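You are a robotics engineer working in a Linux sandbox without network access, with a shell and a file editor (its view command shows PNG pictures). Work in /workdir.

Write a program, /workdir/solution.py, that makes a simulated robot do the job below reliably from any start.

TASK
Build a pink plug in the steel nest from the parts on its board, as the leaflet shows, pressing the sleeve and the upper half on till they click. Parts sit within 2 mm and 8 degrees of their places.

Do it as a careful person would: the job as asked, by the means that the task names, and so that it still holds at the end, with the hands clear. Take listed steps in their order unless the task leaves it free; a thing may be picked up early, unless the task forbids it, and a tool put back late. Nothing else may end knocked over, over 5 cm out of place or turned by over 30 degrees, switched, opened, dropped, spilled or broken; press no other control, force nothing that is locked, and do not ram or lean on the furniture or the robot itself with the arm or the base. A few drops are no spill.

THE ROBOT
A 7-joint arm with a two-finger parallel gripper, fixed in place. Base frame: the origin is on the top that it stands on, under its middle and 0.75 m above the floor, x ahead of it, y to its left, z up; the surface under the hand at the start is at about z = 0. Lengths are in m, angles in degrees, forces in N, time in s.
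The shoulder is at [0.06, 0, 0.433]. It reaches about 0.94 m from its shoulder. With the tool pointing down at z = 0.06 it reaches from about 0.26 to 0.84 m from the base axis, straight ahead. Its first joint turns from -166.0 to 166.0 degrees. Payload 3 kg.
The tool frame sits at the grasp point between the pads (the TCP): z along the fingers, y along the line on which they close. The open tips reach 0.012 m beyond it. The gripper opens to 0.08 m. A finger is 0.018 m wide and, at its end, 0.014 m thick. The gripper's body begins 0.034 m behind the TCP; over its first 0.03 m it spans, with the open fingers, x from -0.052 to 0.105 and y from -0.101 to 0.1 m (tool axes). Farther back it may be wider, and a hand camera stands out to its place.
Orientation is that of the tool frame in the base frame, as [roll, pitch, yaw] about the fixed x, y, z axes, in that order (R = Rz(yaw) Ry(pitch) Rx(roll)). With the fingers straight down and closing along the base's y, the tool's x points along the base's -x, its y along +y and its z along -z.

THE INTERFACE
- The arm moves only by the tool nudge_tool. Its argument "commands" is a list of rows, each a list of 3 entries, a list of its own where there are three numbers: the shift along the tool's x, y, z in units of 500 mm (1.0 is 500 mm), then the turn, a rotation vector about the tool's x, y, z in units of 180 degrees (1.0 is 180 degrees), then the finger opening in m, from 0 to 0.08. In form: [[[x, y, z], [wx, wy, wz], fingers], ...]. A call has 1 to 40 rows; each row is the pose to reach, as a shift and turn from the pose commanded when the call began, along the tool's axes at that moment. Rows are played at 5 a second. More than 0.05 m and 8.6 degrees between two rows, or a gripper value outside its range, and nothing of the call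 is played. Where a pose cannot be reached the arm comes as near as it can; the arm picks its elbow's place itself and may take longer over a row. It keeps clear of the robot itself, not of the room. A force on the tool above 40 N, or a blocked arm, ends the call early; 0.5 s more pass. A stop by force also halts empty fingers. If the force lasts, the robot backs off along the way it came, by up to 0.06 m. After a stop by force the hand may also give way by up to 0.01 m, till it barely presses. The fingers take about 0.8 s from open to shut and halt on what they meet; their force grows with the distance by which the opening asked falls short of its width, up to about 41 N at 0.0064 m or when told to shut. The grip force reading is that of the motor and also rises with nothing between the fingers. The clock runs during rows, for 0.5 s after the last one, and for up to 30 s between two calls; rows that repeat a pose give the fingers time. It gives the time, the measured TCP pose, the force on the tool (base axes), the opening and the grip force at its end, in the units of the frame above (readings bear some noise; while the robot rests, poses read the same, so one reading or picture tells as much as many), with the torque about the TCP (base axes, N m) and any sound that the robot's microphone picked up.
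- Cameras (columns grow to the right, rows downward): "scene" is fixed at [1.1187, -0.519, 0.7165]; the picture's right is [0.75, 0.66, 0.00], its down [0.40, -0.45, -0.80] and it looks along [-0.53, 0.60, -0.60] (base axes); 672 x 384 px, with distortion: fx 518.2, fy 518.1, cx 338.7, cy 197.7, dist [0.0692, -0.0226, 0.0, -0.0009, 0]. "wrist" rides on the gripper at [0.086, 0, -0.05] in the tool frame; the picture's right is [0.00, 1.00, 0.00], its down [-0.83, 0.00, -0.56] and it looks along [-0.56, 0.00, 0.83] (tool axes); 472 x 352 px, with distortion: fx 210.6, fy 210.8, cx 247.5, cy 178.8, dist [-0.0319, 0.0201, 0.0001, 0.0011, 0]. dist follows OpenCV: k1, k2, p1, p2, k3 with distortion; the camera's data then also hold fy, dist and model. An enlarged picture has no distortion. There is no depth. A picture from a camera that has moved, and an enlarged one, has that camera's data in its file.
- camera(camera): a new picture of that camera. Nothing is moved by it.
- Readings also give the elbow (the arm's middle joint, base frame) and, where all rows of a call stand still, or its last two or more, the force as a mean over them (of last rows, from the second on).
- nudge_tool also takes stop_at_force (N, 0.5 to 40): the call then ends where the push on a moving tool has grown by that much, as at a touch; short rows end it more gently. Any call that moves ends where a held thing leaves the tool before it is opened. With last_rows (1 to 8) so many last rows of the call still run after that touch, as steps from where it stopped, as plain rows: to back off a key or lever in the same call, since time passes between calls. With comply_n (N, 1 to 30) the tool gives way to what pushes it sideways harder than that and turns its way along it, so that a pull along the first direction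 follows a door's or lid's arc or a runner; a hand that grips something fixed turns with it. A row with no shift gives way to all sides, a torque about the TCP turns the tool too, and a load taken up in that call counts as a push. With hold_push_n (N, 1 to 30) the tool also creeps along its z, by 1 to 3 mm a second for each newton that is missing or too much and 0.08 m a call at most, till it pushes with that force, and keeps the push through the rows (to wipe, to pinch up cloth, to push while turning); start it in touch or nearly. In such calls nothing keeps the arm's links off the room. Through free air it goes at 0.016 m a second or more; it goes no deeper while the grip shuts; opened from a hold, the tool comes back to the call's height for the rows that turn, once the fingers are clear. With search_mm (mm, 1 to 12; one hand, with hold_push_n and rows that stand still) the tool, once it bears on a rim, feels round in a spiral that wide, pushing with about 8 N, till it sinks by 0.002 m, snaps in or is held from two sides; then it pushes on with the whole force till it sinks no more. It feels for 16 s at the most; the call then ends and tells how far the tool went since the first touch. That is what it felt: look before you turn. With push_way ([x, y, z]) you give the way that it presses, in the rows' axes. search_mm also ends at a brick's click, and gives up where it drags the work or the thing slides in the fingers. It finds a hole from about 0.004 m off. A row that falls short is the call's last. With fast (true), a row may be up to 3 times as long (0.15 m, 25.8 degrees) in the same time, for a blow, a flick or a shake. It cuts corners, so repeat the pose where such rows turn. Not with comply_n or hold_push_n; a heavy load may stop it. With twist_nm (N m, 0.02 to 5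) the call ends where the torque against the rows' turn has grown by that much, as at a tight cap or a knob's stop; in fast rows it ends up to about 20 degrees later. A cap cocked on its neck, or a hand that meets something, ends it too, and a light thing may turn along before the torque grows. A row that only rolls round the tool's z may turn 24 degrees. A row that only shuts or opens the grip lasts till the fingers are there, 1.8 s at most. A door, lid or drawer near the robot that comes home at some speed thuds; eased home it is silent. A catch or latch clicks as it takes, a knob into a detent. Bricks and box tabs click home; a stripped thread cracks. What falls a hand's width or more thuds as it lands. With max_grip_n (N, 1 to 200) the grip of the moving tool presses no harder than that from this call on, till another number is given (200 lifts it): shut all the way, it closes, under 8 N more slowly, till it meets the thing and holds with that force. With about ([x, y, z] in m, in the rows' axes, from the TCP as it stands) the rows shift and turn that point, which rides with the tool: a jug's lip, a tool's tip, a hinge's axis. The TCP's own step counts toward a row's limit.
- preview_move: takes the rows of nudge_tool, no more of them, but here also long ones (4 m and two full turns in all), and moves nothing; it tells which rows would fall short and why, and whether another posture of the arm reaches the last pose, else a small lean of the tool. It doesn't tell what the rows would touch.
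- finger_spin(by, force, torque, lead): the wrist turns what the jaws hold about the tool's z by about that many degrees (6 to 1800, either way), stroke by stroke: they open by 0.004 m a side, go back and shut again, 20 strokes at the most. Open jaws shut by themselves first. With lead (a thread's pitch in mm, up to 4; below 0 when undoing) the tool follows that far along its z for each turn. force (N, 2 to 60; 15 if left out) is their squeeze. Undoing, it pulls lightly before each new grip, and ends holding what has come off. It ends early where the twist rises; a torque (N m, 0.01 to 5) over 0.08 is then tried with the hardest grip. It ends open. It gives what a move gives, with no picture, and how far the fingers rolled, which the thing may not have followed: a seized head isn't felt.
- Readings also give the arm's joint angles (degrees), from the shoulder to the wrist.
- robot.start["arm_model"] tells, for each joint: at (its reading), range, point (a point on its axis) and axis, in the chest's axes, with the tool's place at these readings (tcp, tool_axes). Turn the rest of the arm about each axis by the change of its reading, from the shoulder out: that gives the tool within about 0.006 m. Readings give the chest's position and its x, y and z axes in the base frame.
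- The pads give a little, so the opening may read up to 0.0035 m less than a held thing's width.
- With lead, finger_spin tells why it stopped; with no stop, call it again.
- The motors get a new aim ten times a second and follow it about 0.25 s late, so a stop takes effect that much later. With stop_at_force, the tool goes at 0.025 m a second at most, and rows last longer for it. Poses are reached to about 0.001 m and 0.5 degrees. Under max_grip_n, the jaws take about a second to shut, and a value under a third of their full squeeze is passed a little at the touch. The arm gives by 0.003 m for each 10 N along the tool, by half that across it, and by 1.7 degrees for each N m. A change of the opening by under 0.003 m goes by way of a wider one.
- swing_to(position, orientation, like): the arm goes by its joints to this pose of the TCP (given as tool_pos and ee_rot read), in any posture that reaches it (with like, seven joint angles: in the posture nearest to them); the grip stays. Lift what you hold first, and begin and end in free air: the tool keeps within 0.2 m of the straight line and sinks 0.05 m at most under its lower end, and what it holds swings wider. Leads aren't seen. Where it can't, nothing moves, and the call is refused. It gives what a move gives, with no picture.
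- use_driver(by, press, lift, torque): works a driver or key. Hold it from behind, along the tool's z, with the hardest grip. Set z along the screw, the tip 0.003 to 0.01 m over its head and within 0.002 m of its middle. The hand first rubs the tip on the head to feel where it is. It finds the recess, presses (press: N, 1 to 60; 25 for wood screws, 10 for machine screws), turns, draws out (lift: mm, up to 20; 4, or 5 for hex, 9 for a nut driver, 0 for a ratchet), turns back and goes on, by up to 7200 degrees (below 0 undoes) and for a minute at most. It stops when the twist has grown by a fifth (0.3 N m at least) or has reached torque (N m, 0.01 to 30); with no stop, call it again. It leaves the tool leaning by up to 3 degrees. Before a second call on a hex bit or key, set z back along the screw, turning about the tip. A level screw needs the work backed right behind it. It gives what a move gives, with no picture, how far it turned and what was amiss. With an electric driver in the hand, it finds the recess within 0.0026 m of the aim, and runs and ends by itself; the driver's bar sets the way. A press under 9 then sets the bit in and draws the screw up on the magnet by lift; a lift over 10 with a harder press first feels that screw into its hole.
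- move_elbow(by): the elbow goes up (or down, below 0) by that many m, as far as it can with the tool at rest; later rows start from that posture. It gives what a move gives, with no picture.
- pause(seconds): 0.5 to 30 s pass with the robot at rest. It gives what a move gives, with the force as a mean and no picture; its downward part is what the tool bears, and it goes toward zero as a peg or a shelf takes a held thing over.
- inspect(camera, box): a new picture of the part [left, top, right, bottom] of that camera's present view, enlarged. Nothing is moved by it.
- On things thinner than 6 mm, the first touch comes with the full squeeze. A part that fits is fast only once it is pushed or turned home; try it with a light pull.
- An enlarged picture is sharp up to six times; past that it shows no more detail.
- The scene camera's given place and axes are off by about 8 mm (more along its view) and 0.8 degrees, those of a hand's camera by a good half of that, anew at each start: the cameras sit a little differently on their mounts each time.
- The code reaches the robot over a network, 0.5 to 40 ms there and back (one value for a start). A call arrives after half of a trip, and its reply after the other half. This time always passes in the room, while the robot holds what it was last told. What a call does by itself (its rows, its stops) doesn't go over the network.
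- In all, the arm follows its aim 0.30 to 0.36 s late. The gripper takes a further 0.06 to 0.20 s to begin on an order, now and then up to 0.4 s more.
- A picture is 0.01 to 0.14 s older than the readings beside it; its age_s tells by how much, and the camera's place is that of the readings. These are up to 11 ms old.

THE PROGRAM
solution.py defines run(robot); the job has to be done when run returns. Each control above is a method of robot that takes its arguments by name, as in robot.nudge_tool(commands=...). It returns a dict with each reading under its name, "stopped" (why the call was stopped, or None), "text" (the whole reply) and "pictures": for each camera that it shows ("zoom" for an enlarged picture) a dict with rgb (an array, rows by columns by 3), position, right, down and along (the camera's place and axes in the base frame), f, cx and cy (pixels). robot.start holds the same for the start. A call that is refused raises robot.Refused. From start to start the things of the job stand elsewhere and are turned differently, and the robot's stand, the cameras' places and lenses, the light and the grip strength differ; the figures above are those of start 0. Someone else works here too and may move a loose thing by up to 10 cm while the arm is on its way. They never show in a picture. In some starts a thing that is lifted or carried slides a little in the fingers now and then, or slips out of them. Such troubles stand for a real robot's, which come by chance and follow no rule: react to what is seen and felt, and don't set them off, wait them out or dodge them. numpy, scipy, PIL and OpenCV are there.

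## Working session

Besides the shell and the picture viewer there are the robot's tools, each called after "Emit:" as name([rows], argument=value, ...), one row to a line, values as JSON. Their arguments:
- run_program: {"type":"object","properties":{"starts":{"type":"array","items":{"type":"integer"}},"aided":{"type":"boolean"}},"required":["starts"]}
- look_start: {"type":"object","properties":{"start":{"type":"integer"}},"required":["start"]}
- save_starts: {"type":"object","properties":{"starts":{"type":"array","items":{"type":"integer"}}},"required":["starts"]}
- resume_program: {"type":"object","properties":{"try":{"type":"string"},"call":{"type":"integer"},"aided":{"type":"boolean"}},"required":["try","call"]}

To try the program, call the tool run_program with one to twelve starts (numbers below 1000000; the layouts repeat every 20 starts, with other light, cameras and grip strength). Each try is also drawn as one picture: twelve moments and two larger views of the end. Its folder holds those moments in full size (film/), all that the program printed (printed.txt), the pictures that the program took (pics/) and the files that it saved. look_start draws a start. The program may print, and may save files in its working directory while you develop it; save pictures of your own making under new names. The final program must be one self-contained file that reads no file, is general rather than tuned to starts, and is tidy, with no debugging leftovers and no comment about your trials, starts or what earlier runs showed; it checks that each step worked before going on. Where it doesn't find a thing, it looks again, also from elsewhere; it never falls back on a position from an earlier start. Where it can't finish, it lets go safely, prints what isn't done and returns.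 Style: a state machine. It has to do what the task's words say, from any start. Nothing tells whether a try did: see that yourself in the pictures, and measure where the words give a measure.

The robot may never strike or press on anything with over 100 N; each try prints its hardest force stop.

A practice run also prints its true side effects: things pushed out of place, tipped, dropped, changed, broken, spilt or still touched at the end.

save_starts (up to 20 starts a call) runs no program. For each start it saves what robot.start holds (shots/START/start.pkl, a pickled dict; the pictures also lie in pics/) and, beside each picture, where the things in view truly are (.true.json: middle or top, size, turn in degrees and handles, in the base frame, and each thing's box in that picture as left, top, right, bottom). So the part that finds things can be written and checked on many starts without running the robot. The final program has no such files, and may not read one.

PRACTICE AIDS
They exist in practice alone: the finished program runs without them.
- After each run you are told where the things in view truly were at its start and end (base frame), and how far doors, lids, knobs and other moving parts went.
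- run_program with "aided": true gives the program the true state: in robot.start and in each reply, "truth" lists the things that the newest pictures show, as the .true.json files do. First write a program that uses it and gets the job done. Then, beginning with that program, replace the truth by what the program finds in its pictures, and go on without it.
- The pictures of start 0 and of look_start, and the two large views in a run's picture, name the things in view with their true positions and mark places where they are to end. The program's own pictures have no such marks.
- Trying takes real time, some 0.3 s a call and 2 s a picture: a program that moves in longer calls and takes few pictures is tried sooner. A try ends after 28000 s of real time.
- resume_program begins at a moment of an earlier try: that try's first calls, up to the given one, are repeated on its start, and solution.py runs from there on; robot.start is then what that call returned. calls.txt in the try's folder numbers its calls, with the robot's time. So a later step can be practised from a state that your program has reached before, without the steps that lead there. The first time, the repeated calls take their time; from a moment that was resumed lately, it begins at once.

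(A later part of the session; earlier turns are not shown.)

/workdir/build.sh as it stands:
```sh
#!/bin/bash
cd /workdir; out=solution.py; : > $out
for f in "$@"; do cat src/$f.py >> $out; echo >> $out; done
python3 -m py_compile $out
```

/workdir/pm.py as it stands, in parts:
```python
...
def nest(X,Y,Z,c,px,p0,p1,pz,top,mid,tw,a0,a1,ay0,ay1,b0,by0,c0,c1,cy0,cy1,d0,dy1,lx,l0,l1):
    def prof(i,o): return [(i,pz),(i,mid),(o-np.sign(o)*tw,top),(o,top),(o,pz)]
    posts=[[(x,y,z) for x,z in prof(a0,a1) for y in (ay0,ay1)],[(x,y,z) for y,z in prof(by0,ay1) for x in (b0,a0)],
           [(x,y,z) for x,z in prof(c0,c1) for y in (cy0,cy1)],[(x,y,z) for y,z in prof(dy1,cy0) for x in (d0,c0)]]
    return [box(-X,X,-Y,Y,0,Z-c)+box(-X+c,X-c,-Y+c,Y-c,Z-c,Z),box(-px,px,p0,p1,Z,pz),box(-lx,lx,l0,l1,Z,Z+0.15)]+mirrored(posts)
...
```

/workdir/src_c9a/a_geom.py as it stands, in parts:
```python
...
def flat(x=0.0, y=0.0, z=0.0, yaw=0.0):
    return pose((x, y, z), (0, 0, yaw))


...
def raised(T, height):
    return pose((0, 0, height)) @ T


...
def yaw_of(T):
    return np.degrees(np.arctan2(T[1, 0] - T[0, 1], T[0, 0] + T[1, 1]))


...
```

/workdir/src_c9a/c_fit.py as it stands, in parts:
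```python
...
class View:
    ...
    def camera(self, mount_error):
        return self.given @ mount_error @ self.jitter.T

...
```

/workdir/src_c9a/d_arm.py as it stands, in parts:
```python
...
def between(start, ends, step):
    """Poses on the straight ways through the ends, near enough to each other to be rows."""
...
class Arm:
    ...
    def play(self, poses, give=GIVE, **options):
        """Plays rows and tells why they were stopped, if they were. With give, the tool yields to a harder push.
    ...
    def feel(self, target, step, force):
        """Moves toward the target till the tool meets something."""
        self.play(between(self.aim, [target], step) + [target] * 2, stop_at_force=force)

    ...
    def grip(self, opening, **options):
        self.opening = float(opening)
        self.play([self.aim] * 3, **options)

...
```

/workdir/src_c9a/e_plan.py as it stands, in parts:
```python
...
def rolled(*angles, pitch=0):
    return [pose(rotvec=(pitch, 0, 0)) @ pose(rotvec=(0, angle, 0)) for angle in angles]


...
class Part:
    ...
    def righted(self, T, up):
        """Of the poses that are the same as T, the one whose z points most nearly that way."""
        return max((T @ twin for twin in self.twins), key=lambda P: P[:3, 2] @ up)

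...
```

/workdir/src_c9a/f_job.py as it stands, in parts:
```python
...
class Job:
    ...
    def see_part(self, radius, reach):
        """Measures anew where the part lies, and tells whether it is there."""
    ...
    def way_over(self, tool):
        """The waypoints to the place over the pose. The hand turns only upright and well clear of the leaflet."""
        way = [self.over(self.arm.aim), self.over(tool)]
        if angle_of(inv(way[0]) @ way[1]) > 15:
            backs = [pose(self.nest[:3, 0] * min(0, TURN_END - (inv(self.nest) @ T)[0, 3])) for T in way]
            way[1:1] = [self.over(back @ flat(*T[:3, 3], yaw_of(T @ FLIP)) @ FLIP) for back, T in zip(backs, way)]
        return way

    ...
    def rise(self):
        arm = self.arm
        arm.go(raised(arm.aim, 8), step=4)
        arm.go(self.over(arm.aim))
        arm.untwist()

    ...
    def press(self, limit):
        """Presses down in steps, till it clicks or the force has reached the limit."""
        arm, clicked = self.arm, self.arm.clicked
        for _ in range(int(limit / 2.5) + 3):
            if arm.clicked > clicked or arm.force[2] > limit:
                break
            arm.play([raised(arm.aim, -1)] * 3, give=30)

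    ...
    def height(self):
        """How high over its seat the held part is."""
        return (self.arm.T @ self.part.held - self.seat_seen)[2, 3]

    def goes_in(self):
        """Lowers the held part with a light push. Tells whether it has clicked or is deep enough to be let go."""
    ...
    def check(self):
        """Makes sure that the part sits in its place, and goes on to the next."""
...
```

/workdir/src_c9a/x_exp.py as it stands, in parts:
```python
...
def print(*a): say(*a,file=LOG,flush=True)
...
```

```bash
cd /workdir && cat src/a_geom.py src/b_models.py; cat src/z_debug.py src/x_slip.py src/x_resume.py
```

```text
import re
from collections import namedtuple
from dataclasses import dataclass
from itertools import product
from operator import itemgetter

import cv2
import numpy as np
from scipy.optimize import least_squares
from scipy.spatial import ConvexHull
from scipy.spatial.transform import Rotation

# ---------------------------------------------------------------- poses (mm, degrees)


def pose(xyz=(0, 0, 0), rotvec=(0, 0, 0)):
    T = np.eye(4)
    T[:3, :3] = Rotation.from_rotvec(np.array(rotvec, float), degrees=True).as_matrix()
    T[:3, 3] = xyz
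    return T


def flat(x=0.0, y=0.0, z=0.0, yaw=0.0):
    return pose((x, y, z), (0, 0, yaw))


def inv(T):
    return np.linalg.inv(T)


def move(T, points):
    return np.asarray(points, float) @ T[:3, :3].T + T[:3, 3]


def raised(T, height):
    return pose((0, 0, height)) @ T


def turned(T, rotvec, about=(0, 0, 0)):
    """The pose after a turn about the fixed axes, round a point that rides with it."""
    centre = move(T, about)
    return pose(centre, rotvec) @ pose(-centre) @ T


def framed(x, z, origin):
    """The pose with these x and z axes."""
    T = pose(origin)
    T[:3, :3] = np.c_[x, np.cross(z, x), z]
    return T


def rotvec_of(T):
    return Rotation.from_matrix(T[:3, :3]).as_rotvec(degrees=True)


def angle_of(T):
    return np.linalg.norm(rotvec_of(T))


def alike(T, other, distance, angle):
    step = inv(T) @ other
    return np.linalg.norm(step[:3, 3]) <= distance and angle_of(step) <= angle


def yaw_of(T):
    return np.degrees(np.arctan2(T[1, 0] - T[0, 1], T[0, 0] + T[1, 1]))


def tilt_of(T):
    return np.degrees(np.arccos(np.clip(T[2, 2], -1, 1)))


def unit(v):
    return v / np.maximum(np.linalg.norm(v, axis=-1, keepdims=True), 1e-12)


# ---------------------------------------------------------------- shapes made of convex pieces


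class Shape:
    """A union of convex pieces, with points sampled along its outer edges."""

    def __init__(self, pieces, spacing=0.7):
        self.pieces = [np.array(p, float) for p in pieces]
        hulls = [ConvexHull(p) for p in self.pieces]
        planes = [np.unique(h.equations.round(6), axis=0) for h in hulls]
        self.first = np.cumsum([0] + [len(p) for p in planes[:-1]])
        self.planes = np.vstack(planes)
        self.corners = np.vstack(self.pieces)
        self.middle = (self.corners.min(0) + self.corners.max(0)) / 2
        rows = []
        for hull in hulls:
            for i, near in enumerate(hull.neighbors):
                for k, j in enumerate(near):
                    n1, n2 = hull.equations[i, :3], hull.equations[j, :3]
                    if j > i and n1 @ n2 < 0.9999:
                        a, b = hull.points[np.delete(hull.simplices[i], k)]
                        count = int(round(np.linalg.norm(b - a) / spacing))
                        rows += [np.r_[a + (b - a) * (s + 0.5) / count, unit(b - a), n1, n2]
                                 for s in range(count)]
        p, d, n1, n2 = np.split(np.array(rows), 4, axis=1)
        over1 = unit(n2 - n1 * np.sum(n1 * n2, 1, keepdims=True))
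        over2 = unit(n1 - n2 * np.sum(n1 * n2, 1, keepdims=True))
        seam = self.contains(p + 0.1 * over1 - 0.001 * n1) | self.contains(p + 0.1 * over2 - 0.001 * n2)
        self.point, self.along, self.n1, self.n2 = (v[~seam] for v in (p, d, n1, n2))
        self.sharp = np.sum(self.n1 * self.n2, 1) < 0.6

    def distance(self, points):
        """A lower bound of the points' distance from the shape, negative inside it."""
        side = points @ self.planes[:, :3].T + self.planes[:, 3]
        return np.maximum.reduceat(side, self.first, axis=1).min(1)

    def contains(self, points):
        return self.distance(points) < 0

    def hides(self, eye, points, grow=-0.05):
        """Tells for each point whether the shape lies between it and the eye."""
        start = self.planes[:, :3] @ eye + self.planes[:, 3] - grow
        rate = (points - eye) @ self.planes[:, :3].T
        rate[rate == 0] = 1e-9
        cross = -start / rate
        enter = np.maximum.reduceat(np.where(rate < 0, cross, 0), self.first, axis=1)
        leave = np.minimum.reduceat(np.where(rate > 0, cross, 1), self.first, axis=1)
        return (enter < leave).any(1)

    def edges_seen_from(self, eye):
        """Indices of the edge points on the outline or on a crease."""
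        sight = unit(eye - self.point)
        f1, f2 = np.sum(sight * self.n1, 1), np.sum(sight * self.n2, 1)
        index = np.flatnonzero(((f1 > 0) != (f2 > 0)) | (self.sharp & (f1 > 0)))
        return index[~self.hides(eye, self.point[index])]


def box(x0, x1, y0, y1, z0, z1):
    return [(x, y, z) for x in (x0, x1) for y in (y0, y1) for z in (z0, z1)]


def prism(corners, z0, z1):
    return [(x, y, z) for x, y in corners for z in (z0, z1)]


def ring(radius, count=24):
    angle = np.arange(count) * 2 * np.pi / count
    return radius * np.c_[np.cos(angle), np.sin(angle)]


def mirrored(pieces):
    return [np.array(p) * (s, 1, 1) for p in pieces for s in (1, -1)]

# ---------------------------------------------------------------- the kit and the hand
# Every part has y along the plug, from the cord to the blades, and z up as it lies in the open lower half.

RIM, FLOOR = 7.92, 1.0     # height of a plug half, and of its floor
POCKET_X = 6.32     # the pins lie this far to either side
NEST_FLOOR, POST_TOP = 21.75, 35.5
BOARD_THICK, STAND_HIGH = 9.0, 10.0
TIP = 12.25         # the finger tips reach this far beyond the TCP


def half_pieces():
    """What both plug halves have: floor, walls with blade slots and cord notch, and the screw boss."""
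    outer = np.array([(12.3, 21.35), (13.3, 20.9), (13.66, 19.9), (13.66, -3.2), (13.2, -4.8), (10.1, -8.4),
                      (8.76, -11.2), (8.43, -14.15), (9.02, -16.6), (10.35, -19.0), (11.62, -20.25), (11.62, -21.35)])
    inner = np.array([(12.03, 20.12), (12.35, 19.98), (12.43, 19.65), (12.43, -3.03), (12.1, -4.2), (9.05, -7.73),
                      (7.56, -10.86), (7.18, -14.23), (7.87, -17.05), (9.36, -19.74), (9.55, -19.95), (9.7, -20.12)])
    spans = [slice(i, i + 2) for i in range(len(outer) - 1)]
    walls = [prism([*outer[s], *inner[s]], FLOOR, RIM) for s in spans]
    walls += [prism([(7.26, 21.35), (7.26, 20.12), outer[0], inner[0]], FLOOR, RIM),
              prism([(4.93, -21.35), (4.93, -20.12), outer[-1], inner[-1]], FLOOR, RIM)]
    floor = [[(side * x, y, z) for edge, z in ((outer, FLOOR), (inner, 0)) for x, y in edge[s] for side in (1, -1)]
             for s in spans]
    return mirrored(walls) + floor + [
        box(-5.38, 5.38, 20.12, 21.35, FLOOR, RIM), box(-8, 8, 20.12, 21.35, FLOOR, 4.7),
        box(-6, 6, -21.35, -20.12, FLOOR, 4.55), prism(ring(3.44) + (0, 1.53), FLOOR, RIM),
        prism(ring(1.7, 12) + (0, 1.53), RIM, RIM + 0.02)]


def pocket_pieces():
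    """The ribs and the two chamfered pin pockets of the lower half."""
    cheeks = [[(POCKET_X + side * x, y, z) for x, z in ((3.4, FLOOR), (3.4, 3.3), (4.63, 4.67), (4.63, FLOOR))
               for y in (6.42, 16.2)] for side in (1, -1)]
    back = [(POCKET_X + x, y, z) for y, z in ((7.6, FLOOR), (7.6, 3.3), (6.42, 4.67), (6.42, FLOOR))
            for x in (-4.63, 4.63)]
    return mirrored(cheeks + [back, box(9.45, 12.5, 16.2, 17.4, FLOOR, 7.04)]) + [
        box(-0.52, 0.52, -9.6, 20.12, FLOOR, 7.35), box(-3.19, 3.19, 16.2, 17.4, FLOOR, 7.04),
        box(-12.5, 12.5, 16.2, 17.4, FLOOR, 4.72), box(-8.2, 8.2, -10.95, -9.8, FLOOR, 5.2)]


def pin_pieces():
    blade = [(-6.34, 2.62), (-6.34, 9.02), (12.89, 9.02), (14.14, 8.5), (14.66, 7.25), (14.66, 4.39), (14.14, 3.14),
             (12.89, 2.62)]
    screw = (0, -10.25)
    return [box(-2.9, 2.9, -14.3, -6.34, 0, 6.55), [(x, y, z) for x in (-0.63, 0.63) for y, z in blade],
            prism(ring(2.55, 16) + screw, 8.0, 9.0) + prism(ring(1.55, 16) + screw, 9.0, 9.65),
            prism(ring(1.27, 12) + screw, 6.55, 8.0),
            [(x, 10.6 + y, 5.82 + z) for x in (-0.65, 0.65) for y, z in ring(1.3, 10)]]


def sleeve_pieces():
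    def lathed(*profile):
        return [(x, y, z) for y, radius in profile for x, z in ring(radius)]
    return [lathed((-11.5, 3.84), (-5.5, 4.88), (5.5, 4.88), (6.4, 4.2)), lathed((6.4, 3.06), (9.8, 3.06)),
            box(-4.43, 4.43, 9.8, 11.5, -4.43, 4.43), lathed((-11.52, 2.75), (-11.5, 2.75))]


def nest_pieces():
    def post(inside, outside):
        return [(inside, NEST_FLOOR), (inside, 31.3), (outside - 0.93 * np.sign(outside), POST_TOP),
                (outside, POST_TOP), (outside, NEST_FLOOR)]
    posts = [[(x, y, z) for x, z in post(14.26, 18.12) for y in (13.98, 24.25)],
             [(x, y, z) for y, z in post(20.36, 24.25) for x in (9.59, 14.26)],
             [(x, y, z) for x, z in post(12.13, 16.02) for y in (-27.34, -19.05)],
             [(x, y, z) for y, z in post(-23.38, -27.34) for x in (7.61, 12.13)]]
    plate = box(-51.9, 51.9, -41.85, 41.85, 0, 12.3) + box(-50.45, 50.45, -40.4, 40.4, 12.3, 13.77)
    return [plate, box(-19.74, 19.74, -31.74, 27.75, 13.77, NEST_FLOOR), *TAG.pieces] + mirrored(posts)


def board_pieces():
    """The board with the nest's cleats and the parts' stands, in the nest's frame."""
    cleats = [box(x0, x1, side * y0, side * 52, 0, 8.2) for side in (1, -1)
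              for x0, x1, y0 in ((52.5, 62, 27), (33, 52.5, 42.5))]
    pins = [box(x - 2.5, x + 2.5, y0, y1, 0, top) for x in (96, 138)
            for y0, y1, top in ((-49.8, -40.3, STAND_HIGH), (-32.2, -24.5, 12.6))]
    cradle = [box(111.3, 118.7, 22.9, 46.6, 0, STAND_HIGH)] + [box(x, x + 1, 27, 38.6, 9, 12.3) for x in (110.2, 118.8)]
    halves = [box(-122.6, -107.3, -41.9, -8.3, 0, STAND_HIGH), box(-125.6, -104.3, 18.3, 61.8, 0, STAND_HIGH)]
    return [box(-160, 160, -75, 75, -BOARD_THICK, 0)] + mirrored(cleats) + pins + cradle + halves


def finger_pieces():
    """One finger, with its grooved pad's face at y = 0."""
    tip = [(8.8, 7.9), (7.55, 10.95), (4.5, TIP)]
    lower = [(x, 0, z) for x, z in tip + [(8.8, 5.83), (2.13, 5.83), (2.13, TIP)]]
    lower += [(x, 1.46, z) for x, z in tip + [(0, TIP), (0, 3.62), (8.8, 3.62)]]
    upper = [(x, 0, z) for x in (2.13, 8.8) for z in (-5.15, 1.41)]
    upper += [(x, 1.46, z) for x in (0, 8.8) for z in (-5.15, 3.62)]
    section = [(side * x, z) for x, z in tip + [(8.8, -5.15)] for side in (1, -1)]
    stem = [(side * x, y + out, z) for x, out, z in ((8.86, 0, -5.15), (10.43, 10.0, -22.6))
            for side in (1, -1) for y in (7.68, 15.34)]
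    return mirrored([lower, upper]) + [[(x, y, z) for x, z in section for y in (1.46, 14.34)], stem]


def finger_poses(gap):
    return [flat(0, side * gap / 2, 0, 90 - 90 * side) for side in (1, -1)]


def facing_camera(point):
    """The plane through a point of the tool frame that faces the hand camera."""
    sight = unit(MOUNT[:3, 3] - point)
    return framed(unit(np.cross((0, 1, 0), sight)), sight, point)


TAG = Shape([box(-13.95, 13.95, -41.4, -32.9, 13.77, 13.9)])    # the yellow label on the nest
LOWER = Shape(half_pieces() + pocket_pieces())
UPPER = Shape(half_pieces() + [prism(ring(2.75, 16) + (0, 1.53), -0.02, 0)])
PIN = Shape(pin_pieces(), 0.5)
SLEEVE = Shape(sleeve_pieces(), 0.5)
NEST = Shape(nest_pieces(), 1.0)
BOARD = Shape(board_pieces(), 2.0)
FINGER = Shape(finger_pieces())
MOUNT = pose((86.2, 0, -50.6), (0, -34.22, 0)) @ flat(yaw=90)    # the hand camera in the tool frame
FLIP = pose(rotvec=(0, 180, 0))

# ---- development harness (not part of the final program)
import pickle, builtins, time, traceback
LOG=open('log.txt','w')
def log(*a): builtins.print(*a,file=LOG,flush=True)
def print(*a): log('!!',*a); builtins.print(*a)
np.set_printoptions(suppress=True,linewidth=200)
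def show(T): return np.round(np.r_[T[:3,3],rotvec_of(T)],2)
NAMES=('lower plug half','terminal pin','cord sleeve','upper plug half','steel plug nest','plug work board')
NAME={id(LOWER):'low',id(UPPER):'up',id(PIN):'pin',id(SLEEVE):'slv',id(NEST):'nest'}
class Spy:
    def __init__(s,r): s.r=r; s.start=r.start; s.Refused=r.Refused; s.n=0; s.known={}; s.t=0; s.last=r.start
    def __getattr__(s,name):
        def f(**k):
            rep=getattr(s.r,name)(**k); s.n+=1; s.t=rep.get('t',s.t); s.truth=rep.get('truth',getattr(s,'truth',None))
            if name=='move_elbow': log('      ELBOW',np.round(s.last['joint angles']),np.round(rep['joint angles']),(np.array(rep['tool_pos'])-s.last['tool_pos'])*1000); s.last=rep
            if name=='nudge_tool':
                s.last=rep
                if rep.get('stopped') or rep.get('heard') or np.linalg.norm(rep['ft_force'])>2.6:
                    log('      call',s.n,s.t,'F',rep.get('mean force',rep['ft_force']),'z',rep['tool_pos'][2],'gap',rep['finger_gap'],rep.get('heard'),(rep.get('stopped') or '')[:60])
                for a,b in rep.items():
                    if 'out of reach' in a: log('      SHORT call',s.n,str(b)[:120],rep['tool_pos'],rep['joint angles'])
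            if name=='preview_move' and rep.get('would fall short'): log('      preview',str(rep['would fall short'])[:110])
            return rep
        return f
N=[0]
def overlay(name,s,mount,scale=1.5):
    v=s.view
    im=cv2.resize((v.rgb[:,:,::-1]*255).astype(np.uint8),None,fx=scale,fy=scale,interpolation=cv2.INTER_CUBIC)
    s.select(mount)
    if len(s.point)>=5:
        uv=v.pixels(move(s.frame(mount)@s.guess.T,s.point)); off,w,_,_=s.measure(mount,0.15)
        for p,k in zip(uv,w): cv2.circle(im,tuple(((p+0.5)*scale*16-8).astype(int)),14,(0,255,0) if k>0.15 else (255,0,0),-1,cv2.LINE_AA,4)
    N[0]+=1; cv2.putText(im,f'{N[0]} {name}',(5,25),0,0.8,(0,0,255),2); cv2.imwrite(f'o{N[0]:03d}_{name}.jpg',im); return N[0]
JOB=[None]
def wrap(cls,name,after=None,before=None):
    f=getattr(cls,name)
    def g(s,*a,**k):
        if before: before(s,*a,**k)
        r=f(s,*a,**k)
        if after: after(s,r,*a,**k)
        return r
    setattr(cls,name,g)
def after_see(j,r,view,shape,T,*a,**k):
    n=overlay(NAME[id(shape)],Sighting(view,shape,Guess(r[0]),hiders=j.hiders(view,shape,T)),j.arm.M)
    log('    see',n,NAME[id(shape)],show(inv(j.nest)@r[0]),round(r[1],2))
def after_held(j,r,view):
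    s=Sighting(view,j.part.shape,Guess(j.part.held),True,j.arm.fingers(view)); n=overlay('held',s,j.arm.M)
    log('    held',n,show(inv(j._h)@j.part.held),round(s.support(j.arm.M),2),'bite',round(bite_of(j.part.held,j.part.hold),2),'gap',round(j.arm.gap,1),
        'vs seat',show(inv(j.seat_seen)@view.tool(j.arm.M)@j.part.held) if j.state=='align' else '')
wrap(Job,'see',after_see)
wrap(Job,'see_nest',lambda j,r,T:log('    nest?',show(T),show(r[0]),round(r[1],2)))
wrap(Job,'see_held',after_held,lambda j,v:setattr(j,'_h',j.part.held.copy()))
wrap(Job,'choose_grasp',lambda j,g:log('    no grasp') if g is None else log('    grasp',round(g.cost,1),'axis',np.round(g.hold.axis,1),g.hold.width,'direct',g.direct,'open',g.opening,show(inv(j.nest)@g.tool@FLIP)))
wrap(Job,'let_go',None,lambda j:log('    let go at',show(inv(j.nest)@j.arm.T@j.part.held),'vs seat',None if j.seat_seen is None else show(inv(j.seat_seen)@j.arm.T@j.part.held),j.arm.force,j.arm.clicked))
wrap(Arm,'settle',lambda a,r,T,sl:log('    settle',a.robot.n-a._n,(inv(T)@a.T)[:3,3].round(2)),lambda a,*x:setattr(a,'_n',a.robot.n))
wrap(Job,'calibrate',lambda j,r:log('    mount',show(j.arm.M),'nest',show(j.nest)))
def after_examine(j,r,spot):
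    if r.T is None: return log('    examine: known part')
    log('    examine',move(inv(j.nest),spot).round(),'->',show(inv(j.nest)@r.T),'tilt',round(tilt_of(r.T@inv(j.part.home))),round(r.score),round(r.support,2))
wrap(Job,'examine',after_examine)
def before_state(name):
    def f(j):
        j.state=name; JOB[0]=j
        log(f'{name} [{j.part.name}] call {j.robot.n} t {j.robot.t} cpu {time.process_time():.0f}',np.round(j.robot.last['joint angles']).astype(int))
    return f
for _n in 'survey calibrate approach search review grasp drag carry set_down align insert push_home check recover give_up leave'.split():
    wrap(Job,_n,None,before_state(_n))
_run=run
EXTRA=[]
def run(robot):
    _run(Spy(robot))
    for f in EXTRA: f(JOB[0])
wrap(Job,'follow_lower',lambda j,r:log('    follow',show(inv(j.nest)@j.lower.T)))
wrap(Job,'goes_in',lambda j,r:log('    goes_in',r,'h',round(j.height(),2),'pred',round(stand_off(j.part.held,j.part.hold,j.seat(),j.relief(0.5)),2),round(stand_off(j.part.held,j.part.hold,j.seat(),j.relief(0)),2),show(inv(j.seat_seen)@j.arm.T@j.part.held),j.arm.force,j.arm.clicked))
wrap(Job,'touch',lambda j,r,T:log('    touch',show(inv(j.nest)@T@FLIP),'at',show(inv(j.nest)@j.arm.T@FLIP),j.arm.force))
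RNG=[None]; DONE=set(); P_DROP=0.55; LEANS=[0,0,25,40]
_carry=Job.carry
def carry(j):
    a,part=j.arm,j.part
    if RNG[0] is None: RNG[0]=np.random.default_rng(int(j.robot.start['pictures']['scene']['rgb'].sum())%100000)
    rng=RNG[0]
    if part.name not in DONE:
        DONE.add(part.name)
        if rng.random()<(P_DROP if part.core else 0.25):
            tool=j.over(j.seat()@inv(part.held)); start=a.aim
            s=rng.uniform(0,0.3) if rng.random()<0.4 else rng.uniform(0.3,1.0)
            lean=rng.choice(LEANS) if part.shape is PIN else 0
            T=j.over(pose((tool-start)[:3,3]*s*(1,1,0)+np.r_[rng.normal(0,5,2),0])@start@pose(rotvec=(0,lean,0)))
            if not j.relief(1).allows(T) or not a.reaches(T): T=start
            a.go(T); a.grip(part.hold.width+10); a.go(raised(a.aim,10)); a.grip(0)
            log('DROP',part.name,round(s,2),lean,(inv(j.nest)@a.T)[:3,3].round())
    return _carry(j)
Job.carry=carry
_run2=run
MODEL=dict(at=[-27.29,-18.5,0.28,159.09,0.14,39.41,-27.13],range=[[-164,164],[-99,99],[-164,164],[6,174],[-164,164],[-33,179],[-209,119]],point=[[0.06,0,0],[0.06,0,0],[-0.0291,0.046,0.2997],[0.0406,0.0104,0.3259],[0.3144,-0.1296,0.0816],[0.3144,-0.1296,0.0816],[0.3927,-0.1697,-0.0254]],axis=[[0,0,1],[0.4584,0.8887,0],[-0.2819,0.1454,0.9484],[0.4543,0.8908,-0.0016],[0.565,-0.2895,-0.7727],[0.456,0.89,0],[0,0,-1]],tcp=[0.3927,-0.1697,-0.1254],tool_axes=[[-1,0,0],[0,1,0],[0,0,-1]])
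def run(robot):
    log(list(robot.start))
    if 'wrist' not in robot.start.get('pictures',{}): robot.start['pictures']=robot.camera(camera='wrist')['pictures']
    robot.start.setdefault('arm_model',MODEL)
    _run2(robot)
```

Emit:
resume_program(try="048_start205", call=286, aided=true)

```text
start 205: the program ran to its end; ended at 354 s after 1 calls; force stops 0; side effects: none; picture: runs/049_start205/film.png
truly, at the start (base frame, m): lower plug half middle [0.345, 0.044, 0.023], turned 0.0 degrees; terminal pin middle [0.556, 0.036, 0.024], turned 0.0 degrees; terminal pin middle [0.598, 0.036, 0.024], turned 0.0 degrees; cord sleeve middle [0.575, 0.105, 0.024], turned 0.0 degrees; upper plug half middle [0.345, 0.109, 0.023], turned 0.0 degrees; steel plug nest middle [0.46, 0.07, 0.027], turned 0.0 degrees; plug work board middle [0.46, 0.07, 0.011], turned 0.0 degrees; hex nut middle [0.489, 0.346, 0.001], turned 15.0 degrees; stripped lead end middle [0.454, 0.357, 0.003], turned 15.0 degrees; red wire root middle [0.465, 0.361, 0.003], turned to -0.0 degrees (shut -90.0, open 90.0); white wire root middle [0.462, 0.365, 0.003], turned to -0.0 degrees (shut -90.0, open 90.0); red wire middle [0.473, 0.37, 0.003], turned to -0.0 degrees (shut -90.0, open 90.0); white wire middle [0.466, 0.377, 0.003], turned to -0.0 degrees (shut -90.0, open 90.0); plug pin middle [0.484, 0.386, 0.002], turned -122.0 degrees; plug pin middle [0.468, 0.396, 0.002], turned 81.0 degrees; socket box middle [0.642, 0.4, 0.019], turned 28.0 degrees
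truly, at the end (base frame, m): lower plug half middle [0.461, 0.068, 0.035], turned 0.0 degrees; terminal pin middle [0.467, 0.091, 0.038], turned -1.0 degrees; terminal pin middle [0.454, 0.091, 0.038], turned 0.0 degrees; cord sleeve middle [0.535, 0.094, 0.014], turned 97.0 degrees; steel plug nest middle [0.46, 0.07, 0.027], turned 0.0 degrees; plug work board middle [0.46, 0.07, 0.011], turned 0.0 degrees; plug leaflet middle [0.86, 0.154, 0.133], turned 7.0 degrees
truly, parts that move: red wire root turns from -90 (shut) to 90 (open) degrees: -0 at the start, -0 to -0 on the way, -0 at the end; white wire root turns from -90 (shut) to 90 (open) degrees: -0 at the start, -0 to -0 on the way, -0 at the end; red wire turns from -90 (shut) to 90 (open) degrees: -0 at the start, -0 to -0 on the way, -0 at the end; white wire turns from -90 (shut) to 90 (open) degrees: -0 at the start, -0 to -0 on the way, -0 at the end
{'name': 'lower plug half', 'centre': [0.461, 0.068, 0.035], 'size': [0.028, 0.043, 0.008], 'yaw': 0.0, 'tilt': 0, 'foot_top_z': [0.031, 0.039]}
{'name': 'terminal pin', 'centre': [0.467, 0.091, 0.038], 'size': [0.006, 0.029, 0.01], 'yaw': -1.0, 'tilt': 0, 'foot_top_z': [0.033, 0.043]}
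{'name': 'terminal pin', 'centre': [0.454, 0.091, 0.038], 'size': [0.006, 0.029, 0.01], 'yaw': 0.0, 'tilt': 0, 'foot_top_z': [0.033, 0.043]}
{'name': 'cord sleeve', 'centre': [0.535, 0.094, 0.014], 'size': [0.01, 0.023, 0.01], 'yaw': 97.0, 'tilt': 178, 'foot_top_z': [0.009, 0.019]}
```

```bash
cd /workdir && grep -n -v "^    see\|preview" runs/048_start205/log.txt | sed -n 1,400p | grep -n "sleeve\|goes_in\|DROP\|!!" | cut -c1-200 | head -70
```

```text
12:14:DROP lower half 0.15 0 [-105.  -19.   65.]
14:16:!! lower half, carry: the fingers do not hold it
30:36:    goes_in True h 9.09 pred 7.7 7.7 [ 0.23 -0.57  9.09 -0.18 -0.07 -0.36] [-0.3  0.3  1.7] False
49:66:    goes_in True h 1.29 pred 0.99 0.98 [ 0.19 -0.2   1.29  0.33 -0.11 -0.1 ] [-0.24 -0.16  2.51] False
70:97:    goes_in True h 1.33 pred 0.83 0.82 [ 0.33 -0.55  1.33  0.16  0.09 -0.17] [-0.08 -0.06  2.53] False
75:106:approach [sleeve] call 156 t 204.6 cpu 44 [ 17  33   0 148  15   0   3]
77:109:grasp [sleeve] call 159 t 207.6 cpu 44 [ 18  40  -4 126  12  14   3]
80:113:DROP sleeve 0.54 0 [53.  4. 72.]
81:114:carry [sleeve] call 174 t 227.4 cpu 45 [ 14  32  -2 140  12   8  -1]
82:115:!! sleeve, carry: the fingers do not hold it
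83:116:recover [sleeve] call 175 t 227.4 cpu 45 [ 14  32  -2 140  12   8  -1]
84:117:approach [sleeve] call 177 t 230.0 cpu 45 [ 14  31  -3 141  12   8   0]
85:118:search [sleeve] call 177 t 230.0 cpu 45 [ 14  31  -3 141  12   8   0]
87:121:review [sleeve] call 192 t 240.9 cpu 49 [ 20  36  -4 128  10  16   6]
88:128:grasp [sleeve] call 201 t 250.9 cpu 50 [ 16  32   0 148  13  -1   3]
92:133:!! sleeve, grasp: a finger met something
93:134:recover [sleeve] call 207 t 260.8 cpu 51 [ 20  44  -7 130  24   4  24]
94:135:approach [sleeve] call 209 t 263.5 cpu 51 [ 22  39  -9 132  23   6  24]
95:136:search [sleeve] call 209 t 263.5 cpu 51 [ 22  39  -9 132  23   6  24]
97:139:review [sleeve] call 224 t 275.0 cpu 55 [ 20  36  -5 128  11  17   6]
98:146:grasp [sleeve] call 233 t 284.9 cpu 56 [ 15  32   1 148  14  -1   2]
100:148:drag [sleeve] call 233 t 284.9 cpu 57 [ 15  32   1 148  14  -1   2]
106:154:search [sleeve] call 243 t 306.0 cpu 58 [ 14  37  -3 134  10  10   1]
108:157:review [sleeve] call 258 t 316.9 cpu 63 [ 21  35  -5 129  10  15   7]
109:164:grasp [sleeve] call 267 t 326.9 cpu 64 [ 15  33   1 148  12  -1   3]
112:168:carry [sleeve] call 277 t 344.1 cpu 64 [ 21  37  -9 132  23  13  27]
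114:171:align [sleeve] call 281 t 347.1 cpu 65 [ 11  32  -2 150  11  -3  -1]
122:183:insert [sleeve] call 295 t 361.4 cpu 65 [ 10  34  -1 150  11  -6   0]
124:185:    goes_in False h -0.62 pred 0.0 0.0 [-0.2   0.12 -0.62  0.38  0.32 -0.08] [-0.39 -0.46  2.52] False
127:188:    goes_in False h -0.94 pred 0.0 0.0 [ 0.09  0.32 -0.94  0.34  4.52 -0.09] [-0.39 -0.11  2.55] False
130:191:    goes_in False h -0.03 pred 0.0 0.0 [ 0.07  0.08 -0.03  0.22 -3.78 -0.09] [-0.21 -0.09  2.69] False
134:195:    goes_in False h -0.52 pred 0.0 0.0 [ 0.   -0.55 -0.52  0.48  0.32  0.02] [-0.2  -0.42  3.06] False
138:199:    goes_in False h 0.98 pred 0.0 0.0 [-0.11  0.84  0.98  0.48  0.32 -0.08] [-0.1  -0.28  2.58] False
141:202:    goes_in False h -0.3 pred 0.0 0.0 [-0.09  0.16 -0.3   0.49  8.22 -0.09] [-0.6 -0.2  2.5] False
144:205:    goes_in False h 1.32 pred 0.0 0.0 [-0.64  0.43  1.32  0.47 -7.58 -0.05] [0.7 1.3 2.8] False
145:206:!! sleeve, insert: it does not go in
146:207:recover [sleeve] call 334 t 421.4 cpu 66 [  8  38   1 152  11 -20   0]
147:208:carry [sleeve] call 336 t 424.1 cpu 66 [  9  34   1 154  11 -19   0]
149:211:align [sleeve] call 340 t 425.6 cpu 66 [ 12  32  -2 151  12  -6  -1]
155:220:insert [sleeve] call 352 t 438.6 cpu 66 [ 11  34  -2 150  12  -8  -1]
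157:222:    goes_in False h -0.03 pred 0.0 0.0 [-0.16 -0.08 -0.03  0.17  0.18  0.05] [-0.56 -0.34  3.18] False
161:226:    goes_in False h -0.56 pred 0.0 0.0 [ 0.02 -0.18 -0.56  0.14  4.08 -0.05] [-0.61 -0.26  2.6 ] False
164:229:    goes_in False h 0.57 pred 0.0 0.0 [ 0.01 -0.16  0.57  0.3  -3.93 -0.03] [-1.24  0.14  2.57] False
167:232:    goes_in False h -0.13 pred 0.0 0.0 [-0.65 -0.94 -0.13  0.37  0.17 -0.03] [ 0.63 -0.92  2.49] False
171:236:    goes_in False h 0.87 pred 0.0 0.0 [ 0.24  0.87  0.88  0.37  0.17 -0.03] [-0.12  0.06  2.42] False
175:240:    goes_in False h -0.22 pred 0.0 0.0 [-0.23 -0.06 -0.22  0.2   8.08  0.06] [-0.68 -0.43  2.13] False
178:243:    goes_in False h 1.23 pred 0.0 0.0 [-0.5   0.14  1.22  0.33 -7.73 -0.01] [-0.1 -0.6  1.6] False
179:244:!! sleeve, insert: it does not go in
180:245:recover [sleeve] call 387 t 494.2 cpu 67 [  9  38   1 152  12 -22   0]
181:246:set_down [sleeve] call 389 t 496.9 cpu 67 [ 10  35   0 154  12 -20   0]
184:249:search [sleeve] call 397 t 509.0 cpu 67 [ 22  40  -8 128  14   9   3]
186:252:review [sleeve] call 412 t 519.9 cpu 72 [ 26  37  -7 125  13  18   8]
187:259:grasp [sleeve] call 421 t 529.8 cpu 73 [ 15  33   1 148  16  -1   0]
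190:263:carry [sleeve] call 433 t 548.8 cpu 73 [ 17  39  -4 126  12  15   2]
192:266:align [sleeve] call 437 t 551.2 cpu 73 [  8  31   1 150  13  -2  -5]
194:269:insert [sleeve] call 439 t 552.8 cpu 74 [  8  33   1 149  13  -4  -5]
196:271:    goes_in False h -0.57 pred 0.0 0.0 [ 0.28  0.62 -0.56  0.11 -0.45  0.23] [0.29 0.05 2.94] False
199:274:    goes_in False h 0.82 pred 0.0 0.0 [0.78 0.71 0.82 0.08 3.25 0.23] [-0.07 -0.05  2.3 ] False
202:277:    goes_in False h -0.39 pred 0.0 0.0 [ 0.09  0.61 -0.39  0.03 -4.25  0.23] [-0.38 -0.36  2.39] False
205:280:    goes_in False h -0.96 pred 0.0 0.0 [ 0.87  0.09 -0.96  0.41 -0.84  0.24] [-0.32  0.35  2.24] False
208:283:    goes_in False h 0.73 pred 0.0 0.0 [ 0.6   1.62  0.73  0.1  -0.15  0.23] [-0.33  0.01  2.33] False
211:286:    goes_in False h 0.87 pred 0.0 0.0 [0.64 1.02 0.87 0.15 7.55 0.22] [-0.1 -0.2  1.8] False
214:289:    goes_in False h 0.47 pred 0.0 0.0 [ 0.22  0.54  0.47  0.16 -8.55  0.13] [-0.06 -0.71  4.17] False
215:290:!! sleeve, insert: it does not go in
216:291:recover [sleeve] call 463 t 592.5 cpu 74 [  5  38   4 151  13 -19  -5]
217:292:carry [sleeve] call 465 t 595.1 cpu 74 [  5  34   4 153  13 -17  -5]
219:295:align [sleeve] call 469 t 596.9 cpu 74 [ 12  32  -2 149  15  -2  -5]
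223:301:insert [sleeve] call 474 t 601.3 cpu 74 [ 11  34  -1 148  15  -3  -5]
226:304:    goes_in False h -0.52 pred 0.0 0.0 [ 0.79  0.51 -0.52  0.47 -0.41  0.2 ] [-0.61 -0.64  2.68] False
229:307:    goes_in False h -0.62 pred 0.0 0.0 [ 1.04  0.23 -0.62  0.58  3.59  0.18] [-0.2  -0.32  2.57] False
```

```bash
cd /workdir && cat > solution.py <<'E'
def run(robot):
    r=robot.camera(camera='wrist')
    for t in r['truth']:
        if t['name'] in ('cord sleeve',): print(t)
E
for r in 048_start213 048_start203 048_start202 046_start59 046_start56 046_start60 045_start58; do echo $r; grep -n "snap" runs/$r/calls.txt | head -3 | cut -c1-150; grep "snap" runs/$r/log.txt | head -2 | cut -c1-100; done; sed -n 284,288p runs/048_start205/calls.txt | cut -c1-200
```

```text
048_start213
      call 205 256.8 F [0.3, -0.5, 0.6] z 0.0531 gap 0.0224 snap stopped in row 15: the force on the
      call 366 536.0 F [-1.58, -0.4, 2.21] z 0.0597 gap 0.0 snap stopped in row 12: the force on the
048_start203
      call 500 806.7 F [0.7, -0.5, 1.6] z 0.0534 gap 0.0225 snap stopped in row 16: the force on the
      call 549 862.0 F [-0.58, -0.08, 3.76] z 0.0592 gap 0.0006 snap 
048_start202
      call 327 385.0 F [-1.2, -0.3, 0.3] z 0.053 gap 0.0224 snap stopped in row 15: the force on the
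      call 368 433.0 F [1.4, -0.4, 0.1] z 0.0531 gap 0.0273 snap stopped in row 15: the force on the
046_start59
      call 222 262.4 F [0.7, -1.9, 0.8] z 0.0527 gap 0.0224 snap stopped in row 15: the force on the
      call 262 304.6 F [0.1, -1.1, 0.3] z 0.0532 gap 0.0275 snap stopped in row 16: the force on the
046_start56
      call 380 449.9 F [-0.26, -1.34, 3.2] z 0.0532 gap 0.0222 snap stopped in row 16: the force on 
      call 432 511.5 F [-0.77, -0.22, 3.66] z 0.0593 gap 0.0001 snap 
046_start60
      call 224 285.3 F [-0.3, 0.4, 0.1] z 0.0532 gap 0.0222 snap stopped in row 15: the force on the
045_start58
      call 188 227.0 F [-0.6, 0.8, 0.2] z 0.0533 gap 0.0226 snap stopped in row 15: the force on the
      call 229 270.3 F [0.9, 0.3, 0.1] z 0.0535 gap 0.0271 snap stopped in row 16: the force on the 
284 350.1 s nudge_tool
285 351.5 s nudge_tool
286 351.5 s inspect
287 352.9 s nudge_tool
288 354.4 s nudge_tool
```

```bash
cd /workdir && sed -n 113,184p runs/048_start205/log.txt | grep -v preview | cut -c1-210; ls runs/048_start205 | head -30; ls runs/048_start205/pics | wc -l
```

```text
DROP sleeve 0.54 0 [53.  4. 72.]
carry [sleeve] call 174 t 227.4 cpu 45 [ 14  32  -2 140  12   8  -1]
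!! sleeve, carry: the fingers do not hold it
recover [sleeve] call 175 t 227.4 cpu 45 [ 14  32  -2 140  12   8  -1]
approach [sleeve] call 177 t 230.0 cpu 45 [ 14  31  -3 141  12   8   0]
search [sleeve] call 177 t 230.0 cpu 45 [ 14  31  -3 141  12   8   0]
    see 43 nest [-0.08  0.07  0.   -0.   -0.    0.09] 0.82
    examine [99. -6.  3.] -> [ 99.02  -7.75   5.03  -1.84  -4.54 -32.16] tilt 5 476 0.93
review [sleeve] call 192 t 240.9 cpu 49 [ 20  36  -4 128  10  16   6]
    see 44 nest [-0.15  0.23 -0.04 -0.07  0.03  0.11] 0.82
    see 45 low [ 0.08 -0.92 21.91 -0.27  0.13 -0.29] 0.76
    see 46 low [ 0.51 -0.91 21.8  -0.2   0.09 -0.16] 0.7
    see 47 pin [ 6.93 21.52 23.79 -0.26  0.69 -1.48] 0.92
    see 48 low [ 0.07 -0.84 21.75 -0.18  0.13 -0.18] 0.75
    see 49 pin [-6.36 21.51 23.76 -0.28  0.96 -1.05] 0.91
grasp [sleeve] call 201 t 250.9 cpu 50 [ 16  32   0 148  13  -1   3]
    grasp 22.8 axis [0. 1. 0.] 23.0 direct False open 28.0 [ 95.07  -5.17  13.73  -1.84  -4.54 -32.16]
    see 50 slv [ 99.02  -7.51   4.85  -1.48  -4.55 -32.19] 0.95
      call 206 259.8 F [-1.85, 0.76, 5.77] z 0.0329 gap 0.0277 None 
      call 207 260.8 F [-0.4, 0.5, 1.5] z 0.0331 gap 0.0276 None stopped in row 3: the force on the tool changed by as much a
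!! sleeve, grasp: a finger met something
recover [sleeve] call 207 t 260.8 cpu 51 [ 20  44  -7 130  24   4  24]
approach [sleeve] call 209 t 263.5 cpu 51 [ 22  39  -9 132  23   6  24]
search [sleeve] call 209 t 263.5 cpu 51 [ 22  39  -9 132  23   6  24]
    see 51 nest [-0.09  0.08  0.   -0.   -0.   -0.03] 0.78
    examine [100.  -6.   3.] -> [ 99.35  -7.87   4.67  23.27  82.03 -26.37] tilt 84 446 0.9
review [sleeve] call 224 t 275.0 cpu 55 [ 20  36  -5 128  11  17   6]
    see 52 nest [ 0.09  0.13  0.07 -0.06  0.04  0.12] 0.86
    see 53 low [ 0.28 -1.02 22.04 -0.24  0.15 -0.24] 0.72
    see 54 low [ 0.47 -0.96 21.82 -0.17  0.11 -0.08] 0.71
    see 55 pin [ 6.92 21.45 23.79 -0.08  0.38 -0.81] 0.93
    see 56 low [ 0.25 -0.99 21.79 -0.13  0.16 -0.11] 0.74
    see 57 pin [-6.18 21.31 23.81 -0.25  0.73 -1.  ] 0.83
grasp [sleeve] call 233 t 284.9 cpu 56 [ 15  32   1 148  14  -1   2]
    no grasp
drag [sleeve] call 233 t 284.9 cpu 57 [ 15  32   1 148  14  -1   2]
      call 238 298.0 F [0.1, -0.3, 0.6] z 0.0308 gap 0.0 None stopped in row 9: the force on the tool changed by as much a
    touch [99.35 -7.86 21.82 -0.04  0.    0.  ] at [99.15 -7.57 21.8  -0.24  0.2   0.01] [ 0.1 -0.3  0.6]
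      call 239 299.2 F [-0.76, 0.05, 2.7] z 0.0308 gap 0.0 None 
      call 240 300.4 F [-1.46, -0.67, 5.28] z 0.0308 gap 0.0 None 
      call 241 303.4 F [0.91, 1.36, 4.68] z 0.0311 gap 0.0 None 
search [sleeve] call 243 t 306.0 cpu 58 [ 14  37  -3 134  10  10   1]
    see 58 nest [-0.14  0.01  0.    0.    0.    0.03] 0.82
    examine [93.  0.  3.] -> [ 91.64  -2.56   5.29  29.23  87.97 -28.9 ] tilt 91 451 0.92
review [sleeve] call 258 t 316.9 cpu 63 [ 21  35  -5 129  10  15   7]
    see 59 nest [ 0.18  0.32 -0.05 -0.06  0.05  0.08] 0.83
    see 60 low [ 0.42 -0.84 21.9  -0.25  0.18 -0.33] 0.75
    see 61 low [ 0.49 -0.87 21.68 -0.15  0.13 -0.1 ] 0.74
    see 62 pin [ 6.9  21.52 23.65 -0.24  0.67 -1.36] 0.91
    see 63 low [ 0.46 -1.03 21.8  -0.16  0.12 -0.15] 0.71
    see 64 pin [-5.97 21.33 23.81 -0.28  0.73 -0.94] 0.92
grasp [sleeve] call 267 t 326.9 cpu 64 [ 15  33   1 148  12  -1   3]
    grasp 2.8 axis [0. 1. 0.] 23.0 direct True open 33.0 [ 91.68  -2.51  19.34  -0.25   0.06 -37.  ]
    see 65 slv [ 91.72  -2.38   5.17   0.19   1.57 -36.86] 0.94
    settle 1 [-0.14 -0.05  0.09]
carry [sleeve] call 277 t 344.1 cpu 64 [ 21  37  -9 132  23  13  27]
    held 66 [0.27 0.01 0.14 0.93 0.35 0.55] 0.92 bite -1.69 gap 22.5 vs seat 
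    see 67 low [ 0.52 -0.92 21.97 -0.17  0.13 -0.07] 0.8
align [sleeve] call 281 t 347.1 cpu 65 [ 11  32  -2 150  11  -3  -1]
    held 68 [ 0.01 -0.    0.03  0.15  0.56  0.2 ] 0.97 bite -1.69 gap 22.5 vs seat [ 0.11  0.3   7.34 -0.01  0.51  0.28]
    see 69 low [ 0.26 -0.99 21.93 -0.17  0.13 -0.12] 0.71
    settle 2 [-0.1   0.1   0.61]
    held 70 [0.   0.01 0.   0.09 0.39 0.18] 0.96 bite -1.71 gap 22.5 vs seat [0.47 0.24 6.4  0.32 0.25 0.  ]
    see 71 low [ 0.52 -1.11 21.9  -0.17  0.13 -0.17] 0.71
    settle 5 [-0.02 -0.1  -0.13]
    held 72 [ 0.   -0.01 -0.02  0.11  0.27  0.2 ] 0.96 bite -1.75 gap 22.5 vs seat [-0.4  -0.24  7.02 -0.22  0.27  0.24]
    see 73 low [ 0.27 -0.83 21.87 -0.17  0.13 -0.25] 0.73
    settle 2 [ 0.1  -0.06 -0.46]
    held 74 [-0.02  0.01  0.03  0.05  0.24 -0.02] 0.95 bite -1.73 gap 22.5 vs seat [-0.03 -0.2   7.67  0.28  0.3  -0.18]
    see 75 low [ 0.58 -0.97 21.93 -0.17  0.13 -0.29] 0.72
insert [sleeve] call 295 t 361.4 cpu 65 [ 10  34  -1 150  11  -6   0]
      call 296 365.6 F [-0.39, -0.46, 2.52] z 0.0519 gap 0.0225 None 
calls.txt
film
film.png
log.txt
o001_low.jpg
o002_low.jpg
o003_nest.jpg
o004_low.jpg
o005_held.jpg
o006_nest.jpg
o007_held.jpg
o008_nest.jpg
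o009_nest.jpg
o010_low.jpg
o011_nest.jpg
o012_low.jpg
o013_nest.jpg
o014_low.jpg
o015_pin.jpg
o016_pin.jpg
o017_held.jpg
o018_low.jpg
o019_held.jpg
o020_low.jpg
o021_held.jpg
o022_low.jpg
o023_low.jpg
o024_pin.jpg
o025_nest.jpg
o026_low.jpg
294
```

```bash
cd /workdir && cat > src/x_roll.py <<'E'
def truth(j):
    r=j.robot.camera(camera='wrist')
    for t in r['truth']:
        if t['name']=='cord sleeve': print('TRUTH',t['centre'],t['yaw'],t['tilt'])
def drive(job,state,until):
    while state and state not in until:
        try: state=getattr(job,state)()
        except Trouble as t:
            print(job.part.name,state,t); 
            if state=='insert': return 'failed'
            state='recover'
    return state
def run(robot):
    robot=Spy(robot); job=Job(robot); a=job.arm
    job.parts=[job.parts[0],job.parts[3]]; part=job.parts[1]
    _chk=job.check
    st=drive(job,'survey',('check',)); st=job.check()
    let_go=job.let_go
    for k in range(4):
        st=drive(job,st,('insert',)); truth(job)
        ok=False
        for i in range(3):
            ok=job.goes_in()
            if ok: break
            a.go(raised(a.aim,3.5),step=3)
        print('roll',k*90,'clicked',ok,round(job.height(),2)); truth(job)
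        if not ok:
            job.press(12); print('pressed',a.clicked,a.force,round(job.height(),2))
        a.grip(0,max_grip_n=40)
        a.play(between(a.aim,[raised(a.aim,14)],1),give=30); print('pulled',a.clicked,a.gap,a.force)
        a.clicked=False
        job.rise()
        if k==3: break
        # lay it down leaning one way, after taking it leaning the other way
        spot=job.nest@flat(85,12,5.0)
        tool=spot@inv(part.held)
        a.go(*job.way_over(tool)); a.go(raised(tool,8),step=10); a.feel(raised(tool,-0.7),0.6,3); job.let_go()
        job.see_part(26,3); part.T=part.righted(part.T,(0,0,1))
        g=flat(*part.T[:3,3],yaw_of(part.T))
        t1=g@FLIP@rolled(35)[0]@flat(0,0,1.0-TIP); t2=g@FLIP@rolled(-22)[0]@flat(0,0,1.0-TIP)
        a.opening=33.; a.go(*job.way_over(t1)); a.go(raised(t1,8),step=10); a.feel(t1,1,3); a.grip(0,max_grip_n=15)
        a.go(raised(a.aim,8)); a.go(raised(t2,8)); a.feel(raised(t2,1.5),0.6,3); a.grip(33); job.rise()
        truth(job); st='search'
E
./build.sh a_geom b_models c_fit d_arm e_plan f_job z_debug x_roll
```

```text
(no output)
```

Emit:
run_program(starts=[0], aided=true)

```text
start 0: the program crashed; ended at 558 s after 311 calls; force stops 0; side effects: pk upper is still touched; picture: runs/050_start0/film.png
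truly, at the start (base frame, m): lower plug half middle [0.345, 0.044, 0.023], turned 0.0 degrees; terminal pin middle [0.556, 0.036, 0.024], turned 0.0 degrees; terminal pin middle [0.598, 0.036, 0.024], turned 0.0 degrees; cord sleeve middle [0.575, 0.105, 0.024], turned 0.0 degrees; upper plug half middle [0.345, 0.109, 0.023], turned 0.0 degrees; steel plug nest middle [0.46, 0.07, 0.027], turned 0.0 degrees; plug work board middle [0.46, 0.07, 0.011], turned 0.0 degrees
truly, at the end (base frame, m): lower plug half middle [0.559, 0.11, 0.019], turned -2.0 degrees; terminal pin middle [0.556, 0.035, 0.024], turned 0.0 degrees; terminal pin middle [0.598, 0.035, 0.024], turned 0.0 degrees; cord sleeve middle [0.557, 0.081, 0.021], turned -2.0 degrees; upper plug half middle [0.46, 0.067, 0.063], turned 180.0 degrees; steel plug nest middle [0.46, 0.069, 0.027], turned 0.0 degrees; plug work board middle [0.46, 0.069, 0.011], turned 0.0 degrees; plug pin middle [0.484, 0.386, 0.002], turned -122.0 degrees; plug pin middle [0.468, 0.396, 0.002], turned 81.0 degrees; yellow screwdriver middle [0.395, 0.404, 0.008], turned 4.0 degrees; socket box middle [0.642, 0.4, 0.019], turned 28.0 degrees; plug leaflet middle [0.856, 0.171, 0.133], turned -1.0 degrees
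truly, parts that move: carton lock tab turns from 0 (shut) to 120 (open) degrees: 165 at the start, 165 to 165 on the way, 165 at the end; wide carton flap turns from 0 (shut) to 120 (open) degrees: 214 at the start, 214 to 214 on the way, 214 at the end
TRUTH [0.46, 0.04, 0.046] 0.0 0
roll 0 clicked True 0.6
TRUTH [0.46, 0.04, 0.039] 1.0 0
pulled True 22.0 [-0.3  0.4 -0.2]
TRUTH [0.557, 0.082, 0.021] -2.0 28
lower half review it is no longer in its place
lower half set_down there is no place to lay it
lower half set_down there is no place to lay it
TRUTH [0.557, 0.081, 0.021] -2.0 28
roll 90 clicked True 6.95
TRUTH [0.557, 0.081, 0.021] -2.0 28
pulled False 42.2 [-0.7  0.3  0.5]
Traceback (most recent call last):
ValueError: not enough values to unpack (expected 2, got 0)

During handling of the above exception, another exception occurred:

Traceback (most recent call last):
  File "solution.py", line 1781, in run
    tool=spot@inv(part.held)
              ~~~^^^^^^^^^^^
  File "solution.py", line 28, in inv
    return np.linalg.inv(T)
           ~~~~~~~~~~~~~^^^
numpy.linalg.LinAlgError: 0-dimensional array given. Array must be at least two-dimensional
```

```bash
cd /workdir && cat > src/x_roll.py <<'E'
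def truth(j):
    r=j.robot.camera(camera='wrist')
    for t in r['truth']:
        if t['name']=='cord sleeve': print('TRUTH',t['centre'],t['yaw'],t['tilt']); return t['tilt']
def drive(job,state,until):
    while state and state not in until:
        try: state=getattr(job,state)()
        except Trouble as t:
            print(job.part.name,state,t); 
            state='recover'
    return state
def roll(job):
    a,part=job.arm,job.part
    job.see_part(26,5); part.T=part.righted(part.T,(0,0,1))
    g=flat(*part.T[:3,3],yaw_of(part.T))
    t1=g@FLIP@rolled(35)[0]@flat(0,0,1.0-TIP); t2=g@FLIP@rolled(-22)[0]@flat(0,0,1.0-TIP)
    a.opening=33.; a.go(*job.way_over(t1)); a.go(raised(t1,8),step=10); a.feel(t1,1,3); a.grip(0,max_grip_n=15)
    a.go(raised(a.aim,8)); a.go(raised(t2,8)); a.feel(raised(t2,1.5),0.6,3); a.grip(33); job.rise()
    truth(job)
def lay(job):
    a,part=job.arm,job.part
    tool=job.nest@flat(85,0,5.0)@inv(part.held)
    a.go(*job.way_over(tool)); a.go(raised(tool,8),step=10); a.feel(raised(tool,-0.7),0.6,3); job.let_go()
def run(robot):
    robot=Spy(robot); job=Job(robot); a=job.arm
    job.parts=[job.parts[0],job.parts[3]]; part=job.parts[1]
    st=drive(job,'survey',('check',)); st=job.check()
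    st=drive(job,st,('carry',)); lay(job); roll(job)
    for k in range(3):
        roll(job)
        st=drive(job,'search',('insert',)); truth(job)
        ok=False
        for i in range(3):
            ok=job.goes_in()
            print('try',ok,round(job.height(),2),a.force)
            if ok: break
            a.go(raised(a.aim,3.5),step=3)
        if not ok:
            job.goes_in(); job.press(12); print('pressed',a.clicked,a.force,round(job.height(),2))
        truth(job)
        if a.clicked: return
        job.rise(); lay(job)
E
./build.sh a_geom b_models c_fit d_arm e_plan f_job z_debug x_roll
```

```text
(no output)
```

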